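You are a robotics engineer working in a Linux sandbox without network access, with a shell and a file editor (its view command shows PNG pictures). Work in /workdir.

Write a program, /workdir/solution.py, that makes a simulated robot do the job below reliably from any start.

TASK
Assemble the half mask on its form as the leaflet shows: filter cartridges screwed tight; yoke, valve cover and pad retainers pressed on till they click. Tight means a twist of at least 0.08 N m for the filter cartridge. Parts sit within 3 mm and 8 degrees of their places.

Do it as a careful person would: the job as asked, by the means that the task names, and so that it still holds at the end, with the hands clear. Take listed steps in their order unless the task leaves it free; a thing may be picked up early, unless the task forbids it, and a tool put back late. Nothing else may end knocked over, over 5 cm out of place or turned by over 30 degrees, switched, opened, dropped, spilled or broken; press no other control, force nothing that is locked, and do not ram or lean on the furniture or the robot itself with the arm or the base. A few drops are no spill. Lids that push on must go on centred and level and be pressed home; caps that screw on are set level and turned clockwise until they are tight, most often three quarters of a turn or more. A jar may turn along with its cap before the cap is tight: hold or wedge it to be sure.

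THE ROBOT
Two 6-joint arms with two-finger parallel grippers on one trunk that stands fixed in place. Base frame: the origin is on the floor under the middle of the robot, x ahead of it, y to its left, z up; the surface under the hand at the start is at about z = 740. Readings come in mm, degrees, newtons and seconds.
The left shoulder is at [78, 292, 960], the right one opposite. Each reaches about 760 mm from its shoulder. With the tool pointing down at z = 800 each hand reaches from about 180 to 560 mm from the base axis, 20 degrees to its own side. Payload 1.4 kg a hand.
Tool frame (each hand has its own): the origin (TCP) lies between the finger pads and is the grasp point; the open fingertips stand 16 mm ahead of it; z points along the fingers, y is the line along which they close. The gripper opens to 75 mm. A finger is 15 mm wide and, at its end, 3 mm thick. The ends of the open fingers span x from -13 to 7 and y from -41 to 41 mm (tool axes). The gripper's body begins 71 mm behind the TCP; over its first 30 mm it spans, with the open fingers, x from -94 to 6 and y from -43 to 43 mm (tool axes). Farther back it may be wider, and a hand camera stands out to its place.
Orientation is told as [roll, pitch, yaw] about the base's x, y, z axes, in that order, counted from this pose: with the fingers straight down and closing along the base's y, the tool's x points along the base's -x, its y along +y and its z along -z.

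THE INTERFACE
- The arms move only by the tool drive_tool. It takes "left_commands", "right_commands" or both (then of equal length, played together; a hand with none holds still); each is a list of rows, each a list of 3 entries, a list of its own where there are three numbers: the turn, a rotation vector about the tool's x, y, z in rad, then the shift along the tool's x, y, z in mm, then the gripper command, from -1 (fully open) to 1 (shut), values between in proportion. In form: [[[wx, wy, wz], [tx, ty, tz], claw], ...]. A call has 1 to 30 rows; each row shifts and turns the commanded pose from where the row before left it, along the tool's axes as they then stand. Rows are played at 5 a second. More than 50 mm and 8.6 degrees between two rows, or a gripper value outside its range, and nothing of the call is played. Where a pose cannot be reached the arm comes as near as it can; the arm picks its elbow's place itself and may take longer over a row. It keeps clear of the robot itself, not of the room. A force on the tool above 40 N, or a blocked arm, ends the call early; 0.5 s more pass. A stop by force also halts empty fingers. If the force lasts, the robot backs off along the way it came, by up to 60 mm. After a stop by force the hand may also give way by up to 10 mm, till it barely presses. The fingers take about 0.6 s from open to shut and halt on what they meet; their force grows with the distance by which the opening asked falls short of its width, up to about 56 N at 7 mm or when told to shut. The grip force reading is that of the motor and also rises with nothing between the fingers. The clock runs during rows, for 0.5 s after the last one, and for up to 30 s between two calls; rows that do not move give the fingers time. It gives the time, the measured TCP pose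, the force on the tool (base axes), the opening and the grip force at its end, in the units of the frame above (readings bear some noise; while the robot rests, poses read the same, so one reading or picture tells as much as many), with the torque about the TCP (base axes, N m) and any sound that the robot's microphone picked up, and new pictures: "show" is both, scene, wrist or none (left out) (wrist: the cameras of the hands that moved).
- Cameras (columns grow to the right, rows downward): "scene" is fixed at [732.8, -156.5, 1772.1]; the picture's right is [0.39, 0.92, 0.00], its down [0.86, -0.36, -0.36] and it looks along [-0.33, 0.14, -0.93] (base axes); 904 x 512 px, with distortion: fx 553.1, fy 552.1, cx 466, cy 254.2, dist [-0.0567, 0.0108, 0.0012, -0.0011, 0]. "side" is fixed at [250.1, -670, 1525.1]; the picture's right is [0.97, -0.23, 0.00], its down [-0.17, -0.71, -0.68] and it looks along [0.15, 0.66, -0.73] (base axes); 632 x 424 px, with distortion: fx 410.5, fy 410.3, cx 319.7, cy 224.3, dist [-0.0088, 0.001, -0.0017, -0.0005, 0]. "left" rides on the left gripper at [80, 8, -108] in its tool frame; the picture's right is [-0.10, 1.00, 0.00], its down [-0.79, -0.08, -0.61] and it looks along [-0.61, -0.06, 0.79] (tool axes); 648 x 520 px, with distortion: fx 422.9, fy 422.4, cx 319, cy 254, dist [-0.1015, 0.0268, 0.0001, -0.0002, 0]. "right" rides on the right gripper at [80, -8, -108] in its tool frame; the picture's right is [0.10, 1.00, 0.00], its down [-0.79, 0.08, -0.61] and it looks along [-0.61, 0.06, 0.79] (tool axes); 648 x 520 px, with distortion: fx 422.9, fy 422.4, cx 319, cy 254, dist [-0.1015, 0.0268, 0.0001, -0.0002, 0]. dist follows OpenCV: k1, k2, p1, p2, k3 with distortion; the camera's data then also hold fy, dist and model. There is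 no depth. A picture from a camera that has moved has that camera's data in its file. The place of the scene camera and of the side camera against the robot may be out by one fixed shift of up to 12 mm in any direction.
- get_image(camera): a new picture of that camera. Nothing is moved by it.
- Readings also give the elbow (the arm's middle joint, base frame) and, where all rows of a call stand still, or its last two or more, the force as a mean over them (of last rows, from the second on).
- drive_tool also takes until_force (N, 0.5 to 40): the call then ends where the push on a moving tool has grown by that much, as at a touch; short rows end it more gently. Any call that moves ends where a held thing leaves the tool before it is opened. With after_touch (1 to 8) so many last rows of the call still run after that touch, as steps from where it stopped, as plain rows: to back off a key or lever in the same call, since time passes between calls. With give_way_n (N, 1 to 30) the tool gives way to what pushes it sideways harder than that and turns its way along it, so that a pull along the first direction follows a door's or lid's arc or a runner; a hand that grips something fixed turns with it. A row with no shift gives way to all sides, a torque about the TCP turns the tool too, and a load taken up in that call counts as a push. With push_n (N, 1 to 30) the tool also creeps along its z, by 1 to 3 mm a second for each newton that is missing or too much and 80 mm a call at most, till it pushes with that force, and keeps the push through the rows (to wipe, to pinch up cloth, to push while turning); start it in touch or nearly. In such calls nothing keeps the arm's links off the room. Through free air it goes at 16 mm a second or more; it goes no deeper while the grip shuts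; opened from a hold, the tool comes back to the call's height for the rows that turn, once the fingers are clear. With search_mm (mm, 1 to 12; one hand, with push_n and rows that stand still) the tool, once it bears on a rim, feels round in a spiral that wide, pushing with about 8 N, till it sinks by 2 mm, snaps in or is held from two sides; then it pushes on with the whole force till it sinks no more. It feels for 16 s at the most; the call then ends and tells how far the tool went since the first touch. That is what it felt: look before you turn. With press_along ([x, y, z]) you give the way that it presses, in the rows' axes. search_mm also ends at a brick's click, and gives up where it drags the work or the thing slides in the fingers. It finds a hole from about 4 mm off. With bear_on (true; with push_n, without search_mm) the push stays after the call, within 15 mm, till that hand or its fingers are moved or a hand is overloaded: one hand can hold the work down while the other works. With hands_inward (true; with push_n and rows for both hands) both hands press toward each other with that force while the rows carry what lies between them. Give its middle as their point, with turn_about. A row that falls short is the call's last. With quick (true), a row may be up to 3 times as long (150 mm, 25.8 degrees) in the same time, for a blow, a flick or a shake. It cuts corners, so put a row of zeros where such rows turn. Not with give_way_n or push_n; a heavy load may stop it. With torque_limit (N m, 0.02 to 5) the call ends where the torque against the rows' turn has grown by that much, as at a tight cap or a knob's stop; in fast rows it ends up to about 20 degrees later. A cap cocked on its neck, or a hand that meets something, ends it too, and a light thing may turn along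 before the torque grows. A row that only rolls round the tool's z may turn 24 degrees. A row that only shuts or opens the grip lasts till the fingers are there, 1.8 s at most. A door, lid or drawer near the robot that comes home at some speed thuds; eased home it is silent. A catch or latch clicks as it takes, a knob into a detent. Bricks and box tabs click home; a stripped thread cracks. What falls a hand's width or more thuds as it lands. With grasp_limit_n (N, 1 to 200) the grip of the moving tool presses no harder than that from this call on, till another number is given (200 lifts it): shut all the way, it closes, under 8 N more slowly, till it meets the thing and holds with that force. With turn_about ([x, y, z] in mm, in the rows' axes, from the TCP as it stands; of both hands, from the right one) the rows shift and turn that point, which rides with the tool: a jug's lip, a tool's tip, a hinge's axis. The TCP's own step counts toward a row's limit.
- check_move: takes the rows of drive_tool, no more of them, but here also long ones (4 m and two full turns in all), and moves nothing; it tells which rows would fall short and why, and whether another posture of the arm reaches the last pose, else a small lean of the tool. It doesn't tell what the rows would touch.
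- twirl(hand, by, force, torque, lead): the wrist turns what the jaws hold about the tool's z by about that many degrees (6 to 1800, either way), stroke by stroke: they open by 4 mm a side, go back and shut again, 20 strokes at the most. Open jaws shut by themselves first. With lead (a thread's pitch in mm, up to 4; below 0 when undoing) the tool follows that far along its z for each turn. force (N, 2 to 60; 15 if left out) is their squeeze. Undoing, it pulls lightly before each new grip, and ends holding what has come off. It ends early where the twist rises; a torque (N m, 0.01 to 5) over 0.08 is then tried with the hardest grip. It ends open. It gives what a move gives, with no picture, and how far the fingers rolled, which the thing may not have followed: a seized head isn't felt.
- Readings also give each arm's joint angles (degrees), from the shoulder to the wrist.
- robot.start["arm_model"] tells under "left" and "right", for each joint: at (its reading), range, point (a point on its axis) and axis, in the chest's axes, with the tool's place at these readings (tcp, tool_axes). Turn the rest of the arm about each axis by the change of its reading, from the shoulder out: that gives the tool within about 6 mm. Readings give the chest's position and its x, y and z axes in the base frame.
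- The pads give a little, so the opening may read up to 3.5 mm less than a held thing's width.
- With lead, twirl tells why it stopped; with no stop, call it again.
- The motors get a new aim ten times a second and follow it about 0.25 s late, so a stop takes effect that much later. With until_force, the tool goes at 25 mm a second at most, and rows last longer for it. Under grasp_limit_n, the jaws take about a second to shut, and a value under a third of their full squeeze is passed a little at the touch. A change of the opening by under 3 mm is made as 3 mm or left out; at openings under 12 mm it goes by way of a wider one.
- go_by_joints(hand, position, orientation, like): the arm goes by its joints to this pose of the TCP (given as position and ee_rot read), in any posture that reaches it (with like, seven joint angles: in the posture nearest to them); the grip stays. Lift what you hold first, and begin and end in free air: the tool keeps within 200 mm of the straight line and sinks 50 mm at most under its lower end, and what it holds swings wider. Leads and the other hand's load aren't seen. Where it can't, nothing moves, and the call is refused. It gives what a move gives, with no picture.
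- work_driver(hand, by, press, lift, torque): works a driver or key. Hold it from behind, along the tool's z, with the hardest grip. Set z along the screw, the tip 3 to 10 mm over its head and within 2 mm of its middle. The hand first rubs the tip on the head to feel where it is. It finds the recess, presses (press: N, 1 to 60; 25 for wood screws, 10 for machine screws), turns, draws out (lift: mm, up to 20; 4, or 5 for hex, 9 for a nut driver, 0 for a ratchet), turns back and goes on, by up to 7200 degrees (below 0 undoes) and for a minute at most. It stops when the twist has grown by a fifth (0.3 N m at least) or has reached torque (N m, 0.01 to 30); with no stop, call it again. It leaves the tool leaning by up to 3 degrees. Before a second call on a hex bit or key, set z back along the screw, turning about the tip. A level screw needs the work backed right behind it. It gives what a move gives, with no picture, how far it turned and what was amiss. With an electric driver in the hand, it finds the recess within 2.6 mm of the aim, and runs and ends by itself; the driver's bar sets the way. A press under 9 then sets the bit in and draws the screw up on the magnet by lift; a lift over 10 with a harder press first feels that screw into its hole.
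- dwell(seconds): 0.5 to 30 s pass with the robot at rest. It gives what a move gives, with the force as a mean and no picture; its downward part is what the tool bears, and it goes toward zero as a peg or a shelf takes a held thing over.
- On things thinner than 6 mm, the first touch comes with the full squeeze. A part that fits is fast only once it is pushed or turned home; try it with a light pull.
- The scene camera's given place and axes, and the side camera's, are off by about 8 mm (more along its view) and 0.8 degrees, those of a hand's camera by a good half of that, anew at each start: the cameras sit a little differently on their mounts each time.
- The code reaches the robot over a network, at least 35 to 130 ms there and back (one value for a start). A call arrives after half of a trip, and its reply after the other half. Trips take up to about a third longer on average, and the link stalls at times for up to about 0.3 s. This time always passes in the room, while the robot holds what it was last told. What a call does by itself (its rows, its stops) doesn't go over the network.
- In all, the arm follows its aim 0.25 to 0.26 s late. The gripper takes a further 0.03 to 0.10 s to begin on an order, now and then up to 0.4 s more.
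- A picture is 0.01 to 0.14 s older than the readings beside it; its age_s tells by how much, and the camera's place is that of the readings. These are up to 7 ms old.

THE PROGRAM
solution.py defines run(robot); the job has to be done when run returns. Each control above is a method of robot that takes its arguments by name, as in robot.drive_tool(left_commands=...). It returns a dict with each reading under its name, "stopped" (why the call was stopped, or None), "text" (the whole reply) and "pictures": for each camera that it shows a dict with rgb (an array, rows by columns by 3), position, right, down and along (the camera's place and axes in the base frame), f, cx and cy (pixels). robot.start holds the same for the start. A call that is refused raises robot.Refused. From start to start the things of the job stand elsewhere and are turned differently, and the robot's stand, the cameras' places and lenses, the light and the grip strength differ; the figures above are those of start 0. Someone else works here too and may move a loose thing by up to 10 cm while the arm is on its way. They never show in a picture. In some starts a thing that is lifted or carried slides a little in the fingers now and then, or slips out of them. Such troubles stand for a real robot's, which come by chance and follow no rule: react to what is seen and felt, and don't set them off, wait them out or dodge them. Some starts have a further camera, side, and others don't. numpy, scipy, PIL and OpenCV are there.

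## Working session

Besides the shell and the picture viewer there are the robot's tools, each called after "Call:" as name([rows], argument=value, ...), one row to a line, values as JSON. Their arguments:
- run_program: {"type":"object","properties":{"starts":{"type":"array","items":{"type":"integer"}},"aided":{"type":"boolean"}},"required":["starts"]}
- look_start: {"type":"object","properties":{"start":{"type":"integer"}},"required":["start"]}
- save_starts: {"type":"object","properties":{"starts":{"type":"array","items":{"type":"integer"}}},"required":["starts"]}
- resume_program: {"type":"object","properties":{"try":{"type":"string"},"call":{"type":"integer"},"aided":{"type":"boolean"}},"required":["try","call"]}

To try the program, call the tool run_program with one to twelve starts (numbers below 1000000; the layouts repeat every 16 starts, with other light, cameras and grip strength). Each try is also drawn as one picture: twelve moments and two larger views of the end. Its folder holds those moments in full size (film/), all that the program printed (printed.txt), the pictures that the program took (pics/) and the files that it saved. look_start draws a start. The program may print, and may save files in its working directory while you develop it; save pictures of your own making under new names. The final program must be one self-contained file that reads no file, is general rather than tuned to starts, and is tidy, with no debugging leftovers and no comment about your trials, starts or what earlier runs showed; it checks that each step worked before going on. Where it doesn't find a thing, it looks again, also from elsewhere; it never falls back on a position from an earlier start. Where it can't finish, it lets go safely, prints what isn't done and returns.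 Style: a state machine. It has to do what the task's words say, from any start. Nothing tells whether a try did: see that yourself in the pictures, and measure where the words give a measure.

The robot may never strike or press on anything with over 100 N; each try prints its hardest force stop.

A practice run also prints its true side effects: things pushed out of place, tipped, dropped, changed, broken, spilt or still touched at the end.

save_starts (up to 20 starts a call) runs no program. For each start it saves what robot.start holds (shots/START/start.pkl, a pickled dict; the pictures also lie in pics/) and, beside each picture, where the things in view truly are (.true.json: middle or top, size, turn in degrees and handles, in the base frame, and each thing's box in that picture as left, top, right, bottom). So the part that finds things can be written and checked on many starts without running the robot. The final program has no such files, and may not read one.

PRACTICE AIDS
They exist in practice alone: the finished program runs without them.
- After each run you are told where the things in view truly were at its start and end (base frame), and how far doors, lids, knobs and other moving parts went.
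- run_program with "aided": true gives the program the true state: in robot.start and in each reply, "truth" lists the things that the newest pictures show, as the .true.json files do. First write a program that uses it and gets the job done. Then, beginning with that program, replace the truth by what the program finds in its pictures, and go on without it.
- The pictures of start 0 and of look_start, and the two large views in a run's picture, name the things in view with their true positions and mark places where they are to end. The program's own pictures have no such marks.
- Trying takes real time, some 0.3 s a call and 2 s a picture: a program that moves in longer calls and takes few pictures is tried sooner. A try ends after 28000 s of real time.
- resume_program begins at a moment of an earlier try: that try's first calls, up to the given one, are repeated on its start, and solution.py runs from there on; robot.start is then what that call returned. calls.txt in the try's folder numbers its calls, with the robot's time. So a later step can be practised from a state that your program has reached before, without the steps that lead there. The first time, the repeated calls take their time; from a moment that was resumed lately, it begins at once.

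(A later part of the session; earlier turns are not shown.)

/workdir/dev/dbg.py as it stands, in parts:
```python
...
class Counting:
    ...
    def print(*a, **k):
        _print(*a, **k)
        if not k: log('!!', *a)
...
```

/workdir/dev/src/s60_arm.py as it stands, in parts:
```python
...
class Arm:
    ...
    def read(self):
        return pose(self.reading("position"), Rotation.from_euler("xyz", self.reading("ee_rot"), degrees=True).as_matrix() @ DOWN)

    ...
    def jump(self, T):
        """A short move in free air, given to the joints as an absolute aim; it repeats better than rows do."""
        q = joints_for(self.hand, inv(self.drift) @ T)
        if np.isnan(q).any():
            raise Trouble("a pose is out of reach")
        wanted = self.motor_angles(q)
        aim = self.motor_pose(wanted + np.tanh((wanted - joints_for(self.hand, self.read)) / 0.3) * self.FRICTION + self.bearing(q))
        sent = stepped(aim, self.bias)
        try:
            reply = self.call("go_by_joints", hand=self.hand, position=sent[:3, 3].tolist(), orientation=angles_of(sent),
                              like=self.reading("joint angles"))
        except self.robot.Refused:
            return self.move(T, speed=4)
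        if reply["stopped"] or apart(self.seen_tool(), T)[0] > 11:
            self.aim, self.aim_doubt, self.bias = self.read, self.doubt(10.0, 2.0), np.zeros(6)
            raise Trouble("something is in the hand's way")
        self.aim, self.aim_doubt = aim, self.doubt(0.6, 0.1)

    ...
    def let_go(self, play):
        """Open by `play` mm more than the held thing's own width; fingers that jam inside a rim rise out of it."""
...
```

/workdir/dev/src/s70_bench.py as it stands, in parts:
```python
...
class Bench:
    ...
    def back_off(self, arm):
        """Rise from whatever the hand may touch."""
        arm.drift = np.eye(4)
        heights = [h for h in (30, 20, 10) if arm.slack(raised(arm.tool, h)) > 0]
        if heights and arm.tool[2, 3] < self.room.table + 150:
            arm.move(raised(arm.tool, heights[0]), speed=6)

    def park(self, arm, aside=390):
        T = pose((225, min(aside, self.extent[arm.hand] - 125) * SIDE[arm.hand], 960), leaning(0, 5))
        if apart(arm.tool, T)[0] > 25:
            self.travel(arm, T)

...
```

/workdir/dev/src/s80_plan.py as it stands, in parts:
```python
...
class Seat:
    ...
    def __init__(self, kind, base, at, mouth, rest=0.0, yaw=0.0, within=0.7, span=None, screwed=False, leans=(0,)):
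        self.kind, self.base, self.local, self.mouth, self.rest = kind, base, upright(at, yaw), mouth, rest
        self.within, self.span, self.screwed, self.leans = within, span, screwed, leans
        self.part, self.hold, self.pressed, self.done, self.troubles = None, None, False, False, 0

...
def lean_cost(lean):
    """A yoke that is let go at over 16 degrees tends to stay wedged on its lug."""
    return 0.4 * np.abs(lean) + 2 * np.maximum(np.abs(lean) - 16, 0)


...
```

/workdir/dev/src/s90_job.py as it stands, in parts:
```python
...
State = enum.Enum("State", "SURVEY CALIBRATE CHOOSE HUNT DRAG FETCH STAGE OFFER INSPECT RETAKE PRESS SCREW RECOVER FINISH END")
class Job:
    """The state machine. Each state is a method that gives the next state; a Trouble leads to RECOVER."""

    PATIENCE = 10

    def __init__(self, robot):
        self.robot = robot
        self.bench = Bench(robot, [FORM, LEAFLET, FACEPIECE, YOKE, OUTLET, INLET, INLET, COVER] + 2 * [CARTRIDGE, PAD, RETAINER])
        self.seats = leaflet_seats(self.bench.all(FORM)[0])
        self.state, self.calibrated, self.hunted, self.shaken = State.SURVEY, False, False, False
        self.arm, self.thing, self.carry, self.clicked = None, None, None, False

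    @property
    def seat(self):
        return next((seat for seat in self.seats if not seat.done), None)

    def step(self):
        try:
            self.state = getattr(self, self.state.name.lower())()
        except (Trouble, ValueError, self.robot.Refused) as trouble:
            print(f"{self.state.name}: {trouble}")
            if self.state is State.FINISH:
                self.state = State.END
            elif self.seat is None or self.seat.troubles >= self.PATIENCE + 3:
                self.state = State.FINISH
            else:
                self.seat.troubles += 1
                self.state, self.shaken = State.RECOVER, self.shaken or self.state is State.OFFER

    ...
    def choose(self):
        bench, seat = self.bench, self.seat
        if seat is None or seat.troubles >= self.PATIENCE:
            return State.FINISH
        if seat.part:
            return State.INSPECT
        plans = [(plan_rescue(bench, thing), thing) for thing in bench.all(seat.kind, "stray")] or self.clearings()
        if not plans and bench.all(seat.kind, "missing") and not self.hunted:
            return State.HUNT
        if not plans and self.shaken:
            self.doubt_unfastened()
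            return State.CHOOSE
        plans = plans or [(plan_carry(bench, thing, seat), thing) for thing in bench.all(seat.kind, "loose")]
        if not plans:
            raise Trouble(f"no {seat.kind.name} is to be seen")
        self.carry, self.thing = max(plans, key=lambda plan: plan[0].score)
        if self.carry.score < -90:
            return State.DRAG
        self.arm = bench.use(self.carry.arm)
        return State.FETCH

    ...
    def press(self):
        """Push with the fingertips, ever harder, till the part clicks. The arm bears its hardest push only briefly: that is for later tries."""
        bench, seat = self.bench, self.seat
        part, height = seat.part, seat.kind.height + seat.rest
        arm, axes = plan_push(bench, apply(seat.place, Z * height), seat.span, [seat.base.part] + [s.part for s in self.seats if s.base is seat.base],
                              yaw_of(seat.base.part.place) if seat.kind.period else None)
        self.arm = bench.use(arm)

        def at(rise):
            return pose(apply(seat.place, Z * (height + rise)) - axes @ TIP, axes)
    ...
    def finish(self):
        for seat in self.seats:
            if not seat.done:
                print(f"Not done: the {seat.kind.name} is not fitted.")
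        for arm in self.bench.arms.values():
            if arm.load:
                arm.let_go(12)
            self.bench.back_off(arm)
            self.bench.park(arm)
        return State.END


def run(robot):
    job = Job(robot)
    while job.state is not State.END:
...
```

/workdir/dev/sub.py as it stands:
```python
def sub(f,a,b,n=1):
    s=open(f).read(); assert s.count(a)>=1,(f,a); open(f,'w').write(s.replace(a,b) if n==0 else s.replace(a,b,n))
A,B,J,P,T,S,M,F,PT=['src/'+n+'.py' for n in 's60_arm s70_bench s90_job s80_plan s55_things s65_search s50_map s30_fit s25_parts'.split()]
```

```bash
cd /workdir/dev; python - <<'E'
from sub import *
s=open('src/s10_math.py').read()
open('src/s10_math.py','w').write('''"""Assembles the half mask on its form, in the leaflet's order.

The scene camera finds the parts by their colours. Near a part or a seat, edge models are fitted to a hand camera's
picture; these fits steer the hand, and also calibrate the joints, whose readings are a few degrees out.
`Job` is the state machine; for each seat in turn it goes

    CHOOSE -> FETCH -> OFFER -> INSPECT -> (PRESS | SCREW) -> CHOOSE

by way of STAGE for a better grip, DRAG for a part beyond reach, HUNT for one that is lost, and RETAKE for one
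that lies askew. A step that fails leads through RECOVER to a new SURVEY. Lengths are in mm, angles in degrees.
"""

'''+s)
sub(P,'''"""A yoke that is let go at over 16 degrees tends to stay wedged on its lug."""''','''"""A part goes on best when it is level; at a steep lean it can wedge."""''')
sub(A,'''"""A short move in free air, given to the joints as an absolute aim; it repeats better than rows do."""''','''"""A short move in free air, given to the joints as an absolute aim, so that no errors of rows add up."""''')
sub(J,'''"""Push with the fingertips, ever harder, till the part clicks. The arm bears its hardest push only briefly: that is for later tries."""''','''"""Push with the fingertips, ever harder, till the part clicks. A second attempt ends in a brief, harder push."""''')
sub(P,'self.part, self.hold, self.pressed, self.done, self.troubles = None, None, False, False, 0','self.part, self.hold, self.pressed, self.done, self.troubles, self.rounds = None, None, False, False, 0, 0')
sub(J,'''    PATIENCE = 10
''','''    PATIENCE = 10  # troubles at one seat, after which the job is given up
''')
sub(J,'''        if seat is None or seat.troubles >= self.PATIENCE:
            return State.FINISH
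''','''        if seat is None or seat.troubles >= self.PATIENCE or seat.rounds >= 4 * self.PATIENCE:
            return State.FINISH
        seat.rounds += 1
''')
sub(J,'''            if self.state is State.FINISH:
                self.state = State.END
            elif self.seat is None''','''            if self.seat is None''')
sub(J,'''        for arm in self.bench.arms.values():
            if arm.load:
                arm.let_go(12)
            self.bench.back_off(arm)
            self.bench.park(arm)
        return State.END
''','''        for arm in self.bench.arms.values():
            try:
                if arm.load:
                    arm.let_go(12)
                self.bench.back_off(arm)
                self.bench.park(arm)
            except self.mishaps as trouble:
                print(f"The {arm.hand} hand stays where it is: {trouble}")
        return State.END
''')
sub(J,'except (Trouble, ValueError, self.robot.Refused) as trouble:','except self.mishaps as trouble:')
sub(J,'''        self.robot = robot
        self.bench =''','''        self.robot, self.mishaps = robot, (Trouble, ValueError, robot.Refused)
        self.bench =''')
E
cp -r src /tmp/src_before; awk 'length($0)>120 {print FILENAME":"FNR": "$0}' src/* | sed 's#src/##'
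```

```text
s20_shape.py:62:             return (r < outer - 0.25) & (r >= inner + 0.25 * (inner > 0)) & (p[..., 2] > z0 + 0.25) & (p[..., 2] < z1 - 0.25)
s20_shape.py:86:         shape.edges = [(np.concatenate([data[:, :1] @ M, unit(data[:, 1:2] @ M), unit(data[:, 2:] @ back)], 1), *rest) for data, *rest in self.edges]
s20_shape.py:123:                 point, normal = [v[crossing] * (1 - share) + np.roll(v, -1, axis)[crossing] * share for v in (grid, normals)]
s25_parts.py:22:         return np.hypot(p[..., 0], p[..., 1]) < limit * np.interp(p[..., 2] + 0.5, heights, scales, left=0, right=0) - 0.6
s25_parts.py:122:     for middle, half, hole, foot in ((0, (12.1, 7.33), (8.4, 3.76), 0), (-41, (5, 9.92), (1.94, 6.95), 2.3), (41, (5, 9.92), (1.94, 6.95), 2.3)):
s25_parts.py:125:         corners = [np.array([middle + i * hole[0], j * hole[1], 12.05]) for i, j in ((-1, -1), (1, -1), (1, 1), (-1, 1))]
s30_fit.py:12:         self.pose = pose(data["position"], nearest_rotation(np.array([data["right"], data["down"], data["along"]], float).T))
s30_fit.py:49:                 cv2.circle(self.blocked, (int(u), int(v)), int(radius * self.focal[0] / z * np.sqrt(np.hypot(np.hypot(x, y), z) / z)), 1, -1)
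s30_fit.py:158:             self.T = stepped(self.T, np.linalg.solve(weight * J.T @ J + prior, weight * J.T @ np.tile(shift, len(J) // 2)))
s40_kinematics.py:30:     return T, np.array([-s * Z, normal, normal, normal, -s * back, -s * z]), np.array([waist(hand), shoulder, elbow, wrist, palm, palm])
s40_kinematics.py:49:     return np.stack([-s * bearing, shoulder, elbow, np.pi - tilt - shoulder - elbow, np.pi / 2 + s * sideways, -s * roll], -1) / DEG
s40_kinematics.py:53:     """Degrees to the nearest joint limit; negative where a pose is out of reach. The elbow's count less, as a straight arm is unsteady."""
s50_map.py:6:     """A Kalman filter over the arms' joint offsets, the table's height, the scene camera's error and the places of standing things."""
s50_map.py:71:         if np.linalg.norm(view.pose[:3, 3] - self.vantages.get(slot.start, 0)) < 30 and self.cover[slot, slot][0, 0] < 4:
s55_things.py:20:     def __init__(self, name, shape, radius, height, width=0.0, level=0.0, ledge=0.0, squeeze=20.0, period=0.0, softness=0.0, weight=0.0, holds=None, lumps=None):
s55_things.py:57: FORM = Kind("form", form_shape(), 128, 46, period=360, lumps=[(0, 0, *PLATE[:2], 0, 10), (-8, 0, 0, 0, 54, 46), (20, 0, 0, 0, 42, 46)])
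s55_things.py:58: LEAFLET = Kind("leaflet", leaflet_shape(), 220, 260, period=360, lumps=[(12 * k + 80, 0, 80, 212, 0, 21.7 * (k + 1)) for k in range(12)])
s55_things.py:61:                  lumps=[(-8, 0, 0, 0, 60, 42), (20, 0, 0, 0, 47, 42), (-8, 0, 0, 0, 50, 56), (18, 0, 0, 0, 40, 56), (*LUG, 3.3, 7.7, 0, 62)]
s55_things.py:71: RETAINER = Kind("retainer", can_shape(29.5, 13.4, 0.2, "blue", (26.25, 13.7, 12.0)), 29.5, 13.5, width=59, level=4, squeeze=20)
s55_things.py:75:     """One part: where it stands, and whether it is missing, loose, held, fixed, or stray (lying anyhow, after a fall)."""
s55_things.py:82:         self.room.put(self.slot, T if self.kind.period else pose(T[:3, 3]), (doubt, doubt, lift, 0.8 * doubt * bool(self.kind.period)))
s55_things.py:124:     aside = np.hypot(np.maximum(np.abs(dx * cos + dy * sin) - length, 0), np.maximum(np.abs(dy * cos - dx * sin) - breadth, 0)) - radius
s60_arm.py:48:         return pose(self.reading("position"), Rotation.from_euler("xyz", self.reading("ee_rot"), degrees=True).as_matrix() @ DOWN)
s60_arm.py:126:         """Follow true joint angles. Each joint is led by its friction while it turns, by the load, and by `pushes` (degrees).
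s60_arm.py:152:         return self.follow(path, [self.leads(q, force, point) for q, (_, force) in zip(path, steps)], free=False, **options)
s60_arm.py:163:         rings = [(x + (length + radius) * np.cos(a), y + (breadth + radius) * np.sin(a), z) for a in np.arange(12) * np.pi / 6 for z in (0, top)]
s60_arm.py:169:         return joints_for(self.hand, np.array([between(start, end, s) for s in eased(int(max(distance, 6 * angle) / speed * 1.3) + 1)]))
s60_arm.py:183:         aim = self.motor_pose(wanted + np.tanh((wanted - joints_for(self.hand, self.read)) / 0.3) * self.FRICTION + self.bearing(q))
s60_arm.py:186:             reply = self.call("go_by_joints", hand=self.hand, position=sent[:3, 3].tolist(), orientation=angles_of(sent),
s60_arm.py:196:         """Come to rest at a pose from a little above, again and again till `point` (tool frame) is near enough to its place."""
s60_arm.py:206:             self.bias = np.clip(self.bias - difference(self.seen_tool(), T) / min(self.settled + 0.3, 4), -self.MOST_BIAS, self.MOST_BIAS)
s60_arm.py:234:         if not max((1 - kind.softness) * width - 7.5, 2) < self.width < (2.3 * kind.radius if thing.state == "stray" else width) + 4:
s60_arm.py:237:         self.load, self.held_width, self.in_hand, self.gripped, thing.state = thing, self.width, in_hand, in_hand, "held"
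s60_arm.py:238:         self.shapes = [kind.shape.squashed(in_hand[1, :3], share) for share in np.arange(1, 0.999 - kind.softness, -0.025)]
s65_search.py:42:     FORM: [("wood", np.vstack([circle(20, 40), oval(52, 42, 20)])), ("slate", np.vstack([frame(88, 78, 10), oval(78, 68, 10)])),
s65_search.py:45:               ("table", np.vstack([strips((-8, -20, -32), np.linspace(-200, 200, 7)), strips((0, 12), (-245, -222, 222, 245))]))],
s65_search.py:52:     CARTRIDGE: [("slate", np.vstack([circle(6, 32, 6), circle(15, 32)])), ("pale", circle(25.5, 33)), ("table", circle(36, 12))],
s65_search.py:76:             bare = np.exp(-0.5 * (((tone - local) / (width, 2 * width, 16 * width)) ** 2).sum(-1)) * (picture.blocked == 0)
s65_search.py:96:         return [np.r_[at, self.table + points[:, 2].mean()] for at in self.GRID[peaks][np.argsort(-response[peaks])[:count]]]
s65_search.py:103:                 points = points[~kind.shape.hides(points + (0, 0, 0.5), (self.picture.pose[:3, 3] - places.mean(0)) @ R)]
s70_bench.py:27:         return np.vstack(self.STAND + walls + (self.clutter or []) + [t.kind.lumps_at(t.place) for t in self.things if t.standing and t not in without])
s70_bench.py:37:         gaps = np.concatenate([clearances(part, lumps).min(-1) for part in np.array_split(spheres, len(poses) // 60 + 1)])
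s70_bench.py:48:             gap = np.minimum(self.room_for(arm, poses[fit], width, without), self.room_for(arm, above[fit], width, without)) - 3
s70_bench.py:54:         """Joint angles that lead to a pose by rising, swinging over at a safe height and coming down; None if there is no free way."""
s70_bench.py:62:             options = [turned(moved(end, lift - out * inward), np.cross(out, Z) * lean * DEG, end[:3, 3] + lift) for lean in (0, 15, 30)]
s70_bench.py:72:             over = qa + (qb - qa) * eased(int(max(apart(first, last)[0], 5 * np.abs(qb - qa).max()) / speed * 1.3) + 1)[:, None]
s70_bench.py:81:             wanted = np.min([gap - 2 + 0.15 * np.linalg.norm(poses[:, :3, 3] - end[:3, 3], axis=1) for gap, end in zip(ends, (start, T))], 0)
s70_bench.py:126:         options = [(leaning(bearing + turn * k, tilt), distance * far) for far in (1, 1.2, 1.5) for k in (1, 0.5, 0) for tilt in (5, 15, 25, -10, -25)]
s70_bench.py:127:         poses = np.array([pose(point - R @ (arm.eye[:3, 3] + far * np.array([-0.45, 0, 0.89])), R) for R, far in options])
s70_bench.py:141:         others = [(t.kind, back @ t.place) for t in self.things if t is not thing and t.standing and t.kind.shape.solids]
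s70_bench.py:146:             (a, ra), (b, rb) = [(apply(P, Z * k.height / 2), np.hypot(k.radius, k.height / 2)) for k, P in ((kind, place), (thing.kind, T))]
s70_bench.py:168:         if fit.score < (0.42 if thing.state == "fixed" and thing.kind.radius > 25 else 0.55) or fit.count < 20 or fit.surprise > 6:
s70_bench.py:184:             for turn in sorted(np.arange(-thing.kind.period / 2, thing.kind.period / 2, 15), key=lambda turn: (abs(wrap(turn, 90)) > 20, abs(turn))):
s70_bench.py:194:         for thing in sorted((t for t in self.things if t.standing and t.kind is not LEAFLET), key=lambda t: -t.kind.radius):
s70_bench.py:201:         """Fit the held thing, which tells how it lies in the hand. A poor fit makes for a wider search, as it may have slid;
s70_bench.py:208:             fits = [Fit(view, shape, T, S, int(7 * shift), hiders, before, (12, 8, 5, 3) if wide else (7, 4, 3)) for shape in arm.shapes]
s70_bench.py:265:             if all(sure.count(kind) >= sum(t.kind is kind for t in sought) for kind in (kinds if count == 0 else needed)):
s70_bench.py:274:             self.extent = {hand: max([far] + [SIDE[hand] * t.place[1, 3] + 130 for t in standing]) for hand, far in self.extent.items()}
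s70_bench.py:301:                 thing.stands(sighting.place, 12 if by_hand else 4, state="fixed" if thing.kind in (FORM, LEAFLET) else "loose")
s70_bench.py:308:         """Look for a part in any pose, first where it was last known. One that is seen from two sides is stray, or loose again."""
s70_bench.py:311:         for view in self.hand_views([(point, turn, 250) for turn in (0, 40) for point in [*clues[:1], last, *clues[1:3]]]):
s70_bench.py:329:         """Where a part's middle may be: on a patch of the table that is no longer bare, or on whatever lies under a patch of its colour."""
s70_bench.py:345:         """Whether a part's middle can be there: neither inside another thing nor on the leaflet, with no known twin on the line of sight."""
s70_bench.py:346:         leaflet = all(clearances(np.r_[middle[:2], -1e3, 0], LEAFLET.lumps_at(t.place)) > 3 for t in self.all(LEAFLET, "fixed"))
s70_bench.py:347:         twins = all(np.linalg.norm(line - apply(t.place, kind.middle), axis=-1).min() > kind.radius for t in self.all(kind, "loose", "fixed"))
s70_bench.py:348:         return leaflet and twins and min(clearances(np.r_[middle, 0], self.lumps()), middle[2] - kind.middle[2] - self.room.table) > -8
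s70_bench.py:355:             fit = Fit(view, kind.shape, T, spread(T, 12, (12, 12, 12 * bool(kind.period))), 40, self.hiders(view, arm, thing, T), reaches=(16, 10, 6, 4, 3))
s80_plan.py:8:     `mouth` and `rest` are heights over the seat: where the two first meet, and where the part lies before it is made fast.
s80_plan.py:40:         scores[some] = np.maximum(scores[some], bench.comfort(arm, poses, opening(width), [thing, *without]) - lean_cost(lean))
s80_plan.py:43:         alike = (np.linalg.norm(steps[:, :3, 3], axis=1) < 25) & (np.einsum("kii->k", steps[:, :3, :3]) > 1 + 2 * np.cos(18 * DEG))
s80_plan.py:49:     """For each grip, the best comfort at a goal over the turns that make no difference to the part; `comforts` is given the turn."""
s80_plan.py:56:     """The best arm and grip from each arm's comforts at both ends. Tilts that give a poor view of a seat cost by `steepness`."""
s80_plan.py:60:         score = np.minimum(take, give) + 0.25 * (take + give) - kind.costs - 0.12 * np.abs(kind.tilts - 12) - steepness * beyond ** 2
s80_plan.py:62:         best = max(best, Carry(score.max(), arm, kind.grips[score.argmax()], kind.widths[score.argmax()]), key=lambda carry: carry.score)
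s80_plan.py:70:     bare = ndimage.map_coordinates(bench.openness, (np.c_[x, y] - Survey.GRID[0, 0]).T / Survey.STEP, order=1) - thing.kind.radius
s80_plan.py:71:     handy = np.minimum(gaps, 55) - 100 * (bare < 5) - 0.12 * np.abs(x - 380) - 0.08 * np.hypot(x - near[0], y - near[1]) - 0.1 * np.maximum(np.abs(y) - 120, 0)
s80_plan.py:83:     gives = {arm: arrivals(kind, lambda turn: grip_comforts(bench, arm, thing, seat.place @ turn, [seat.base.part], seat.leans)) for arm in arms}
s80_plan.py:87:     for at, yaw in itertools.product(free_spots(bench, thing, seat.place[:2, 3])[:5], np.arange(0, max(kind.period, 1), 30)):
s80_plan.py:93:         first = best_carry(kind, takes, {arm: arrivals(kind, lambda turn: there[arm] if np.allclose(turn, np.eye(4)) else
s80_plan.py:94:                                                        grip_comforts(bench, arm, thing, spot @ turn)) for arm in arms}, 0.0)
s80_plan.py:116:         level = upright(apply(place, kind.middle) - kind.middle + Z * (short * kind.height - deeper), yaw_of(place) * bool(kind.period))
s80_plan.py:119:         score = np.minimum(comforts, 12) - 40 * (askew + short) - 0.4 * np.maximum(np.abs(tilts - 10) - 30, 0) - 0.05 * np.abs(kind.tilts - 12) - kind.costs
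s80_plan.py:121:         best = max(best, Carry(score.max(), arm, grips[score.argmax()], kind.widths[score.argmax()]), key=lambda carry: carry.score)
s80_plan.py:126:     """How the held part is best turned and rolled as it comes down on a goal, given how it lies in the hand; None if it cannot."""
s80_plan.py:129:     stances = np.array([upright((0, 0, 0), turn) @ pose(turn=rot(about * lean * DEG)) for lean in leans for turn in turns])
s80_plan.py:136:     """The pose in which the held part is let go at a spot: on the table, else just over it, else as upright as the hand can hold it."""
s80_plan.py:139:     options += [(2 - min((rim @ rot(about * lean * DEG)[2]).min(), 0), lean, True) for size in range(8, 140, 8) for lean in (-size, size)]
s80_plan.py:157:     """The arm, the tool's pose with the shut fingertips just behind a thing, and the shift by which they draw it to a handier place.
s80_plan.py:166:         gaps = clearances(np.c_[(middle + shares * length * way)[:, :2], np.full(8, -1e3), np.full(8, kind.radius)], lumps)
s80_plan.py:168:             options.append((0.3 * min(gaps[-1], 30) - 0.15 * abs(np.hypot(*(middle + length * way - waist(arm.hand))[:2]) - 400), arm, way, length))
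s80_plan.py:172:         anchor, half = (middle - 25 * np.copysign(1, lengthwise @ out) * lengthwise, 10) if kind is YOKE else (middle, kind.radius)
s80_plan.py:178:             if scores.max() > -90 and bench.comfort(arm, np.array([moved(T, step) for step in shares * shift]), 0, [thing], rise=20).min() > 0:
s80_plan.py:184:     """The arm and the tool's axes for pushing down on a point, as upright as can be; if given, near the azimuth `facing`."""
s80_plan.py:191:             scores = np.minimum(bench.comfort(arm, poses, span, without, rise=20), 11) - 0.8 * tilt - 0.08 * np.abs(azimuths - bearing)
s80_plan.py:208:             best = max(best, (2 * half - 0.6 * tilt, arm, tilt, arc.mean() + half, arc.mean() - half), key=lambda option: option[0])
s90_job.py:22: State = enum.Enum("State", "SURVEY CALIBRATE CHOOSE HUNT DRAG FETCH STAGE OFFER INSPECT RETAKE PRESS SCREW RECOVER FINISH END")
s90_job.py:32:         self.bench = Bench(robot, [FORM, LEAFLET, FACEPIECE, YOKE, OUTLET, INLET, INLET, COVER] + 2 * [CARTRIDGE, PAD, RETAINER])
s90_job.py:105:         offsets = {t: (t.place - self.seat.place)[:2, 3] for t in self.bench.things if t.state == "loose" and t.kind is not FACEPIECE}
s90_job.py:106:         plans = [(plan_clearing(self.bench, thing), thing) for thing, (x, y) in offsets.items() if x > 60 and np.hypot(x, y) < 160]
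s90_job.py:168:             arm.settle(raised(thing.place @ grip, height), within=2.5 if height else 1.0, level=3.0 if height else 1.3, tries=4)
s90_job.py:182:         """Set the held part down on the table, where it can be gripped anew. One that is not upright yet is looked for again."""
s90_job.py:202:         """The held part's pose against its seat, both from one picture. A sunk part may be hidden, and so may the form."""
s90_job.py:213:         """Bring the held part to rest right over its seat. A cartridge that its thread has caught meanwhile stays there."""
s90_job.py:229:         arm.move(raised(seat.place, seat.rest - 2.5 + 0.018 * lean_of(stance) ** 2) @ stance @ inv(arm.in_hand), speed=3, free=False)
s90_job.py:240:         """Put the held part on its seat. A cartridge is let go just over its thread, which would else catch it with a jolt."""
s90_job.py:286:         """Whether the part is seen on its seat, at most that far over and beside it; if it is not, the hand looks from elsewhere too."""
s90_job.py:298:         if not (self.seated(6.5, 3.5) if seat.kind is YOKE and seat.troubles % 2 == 0 else self.seated(seat.rest + 2.2)):
s90_job.py:306:         """Grip a part that lies askew on its seat as it was held before, and lift it off to begin anew. If the fingers meet none, it is gone."""
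s90_job.py:325:         """Push with the fingertips, ever harder, till the part clicks. A second attempt ends in a brief, harder push."""
s90_job.py:328:         arm, axes = plan_push(bench, apply(seat.place, Z * height), seat.span, [seat.base.part] + [s.part for s in self.seats if s.base is seat.base],
s90_job.py:383:             arm.follow(joints_for(arm.hand, inv(arm.drift) @ np.array([at(a) for a in end + (first - end) * eased(int(abs(first - end) / 6) + 2)])))
```

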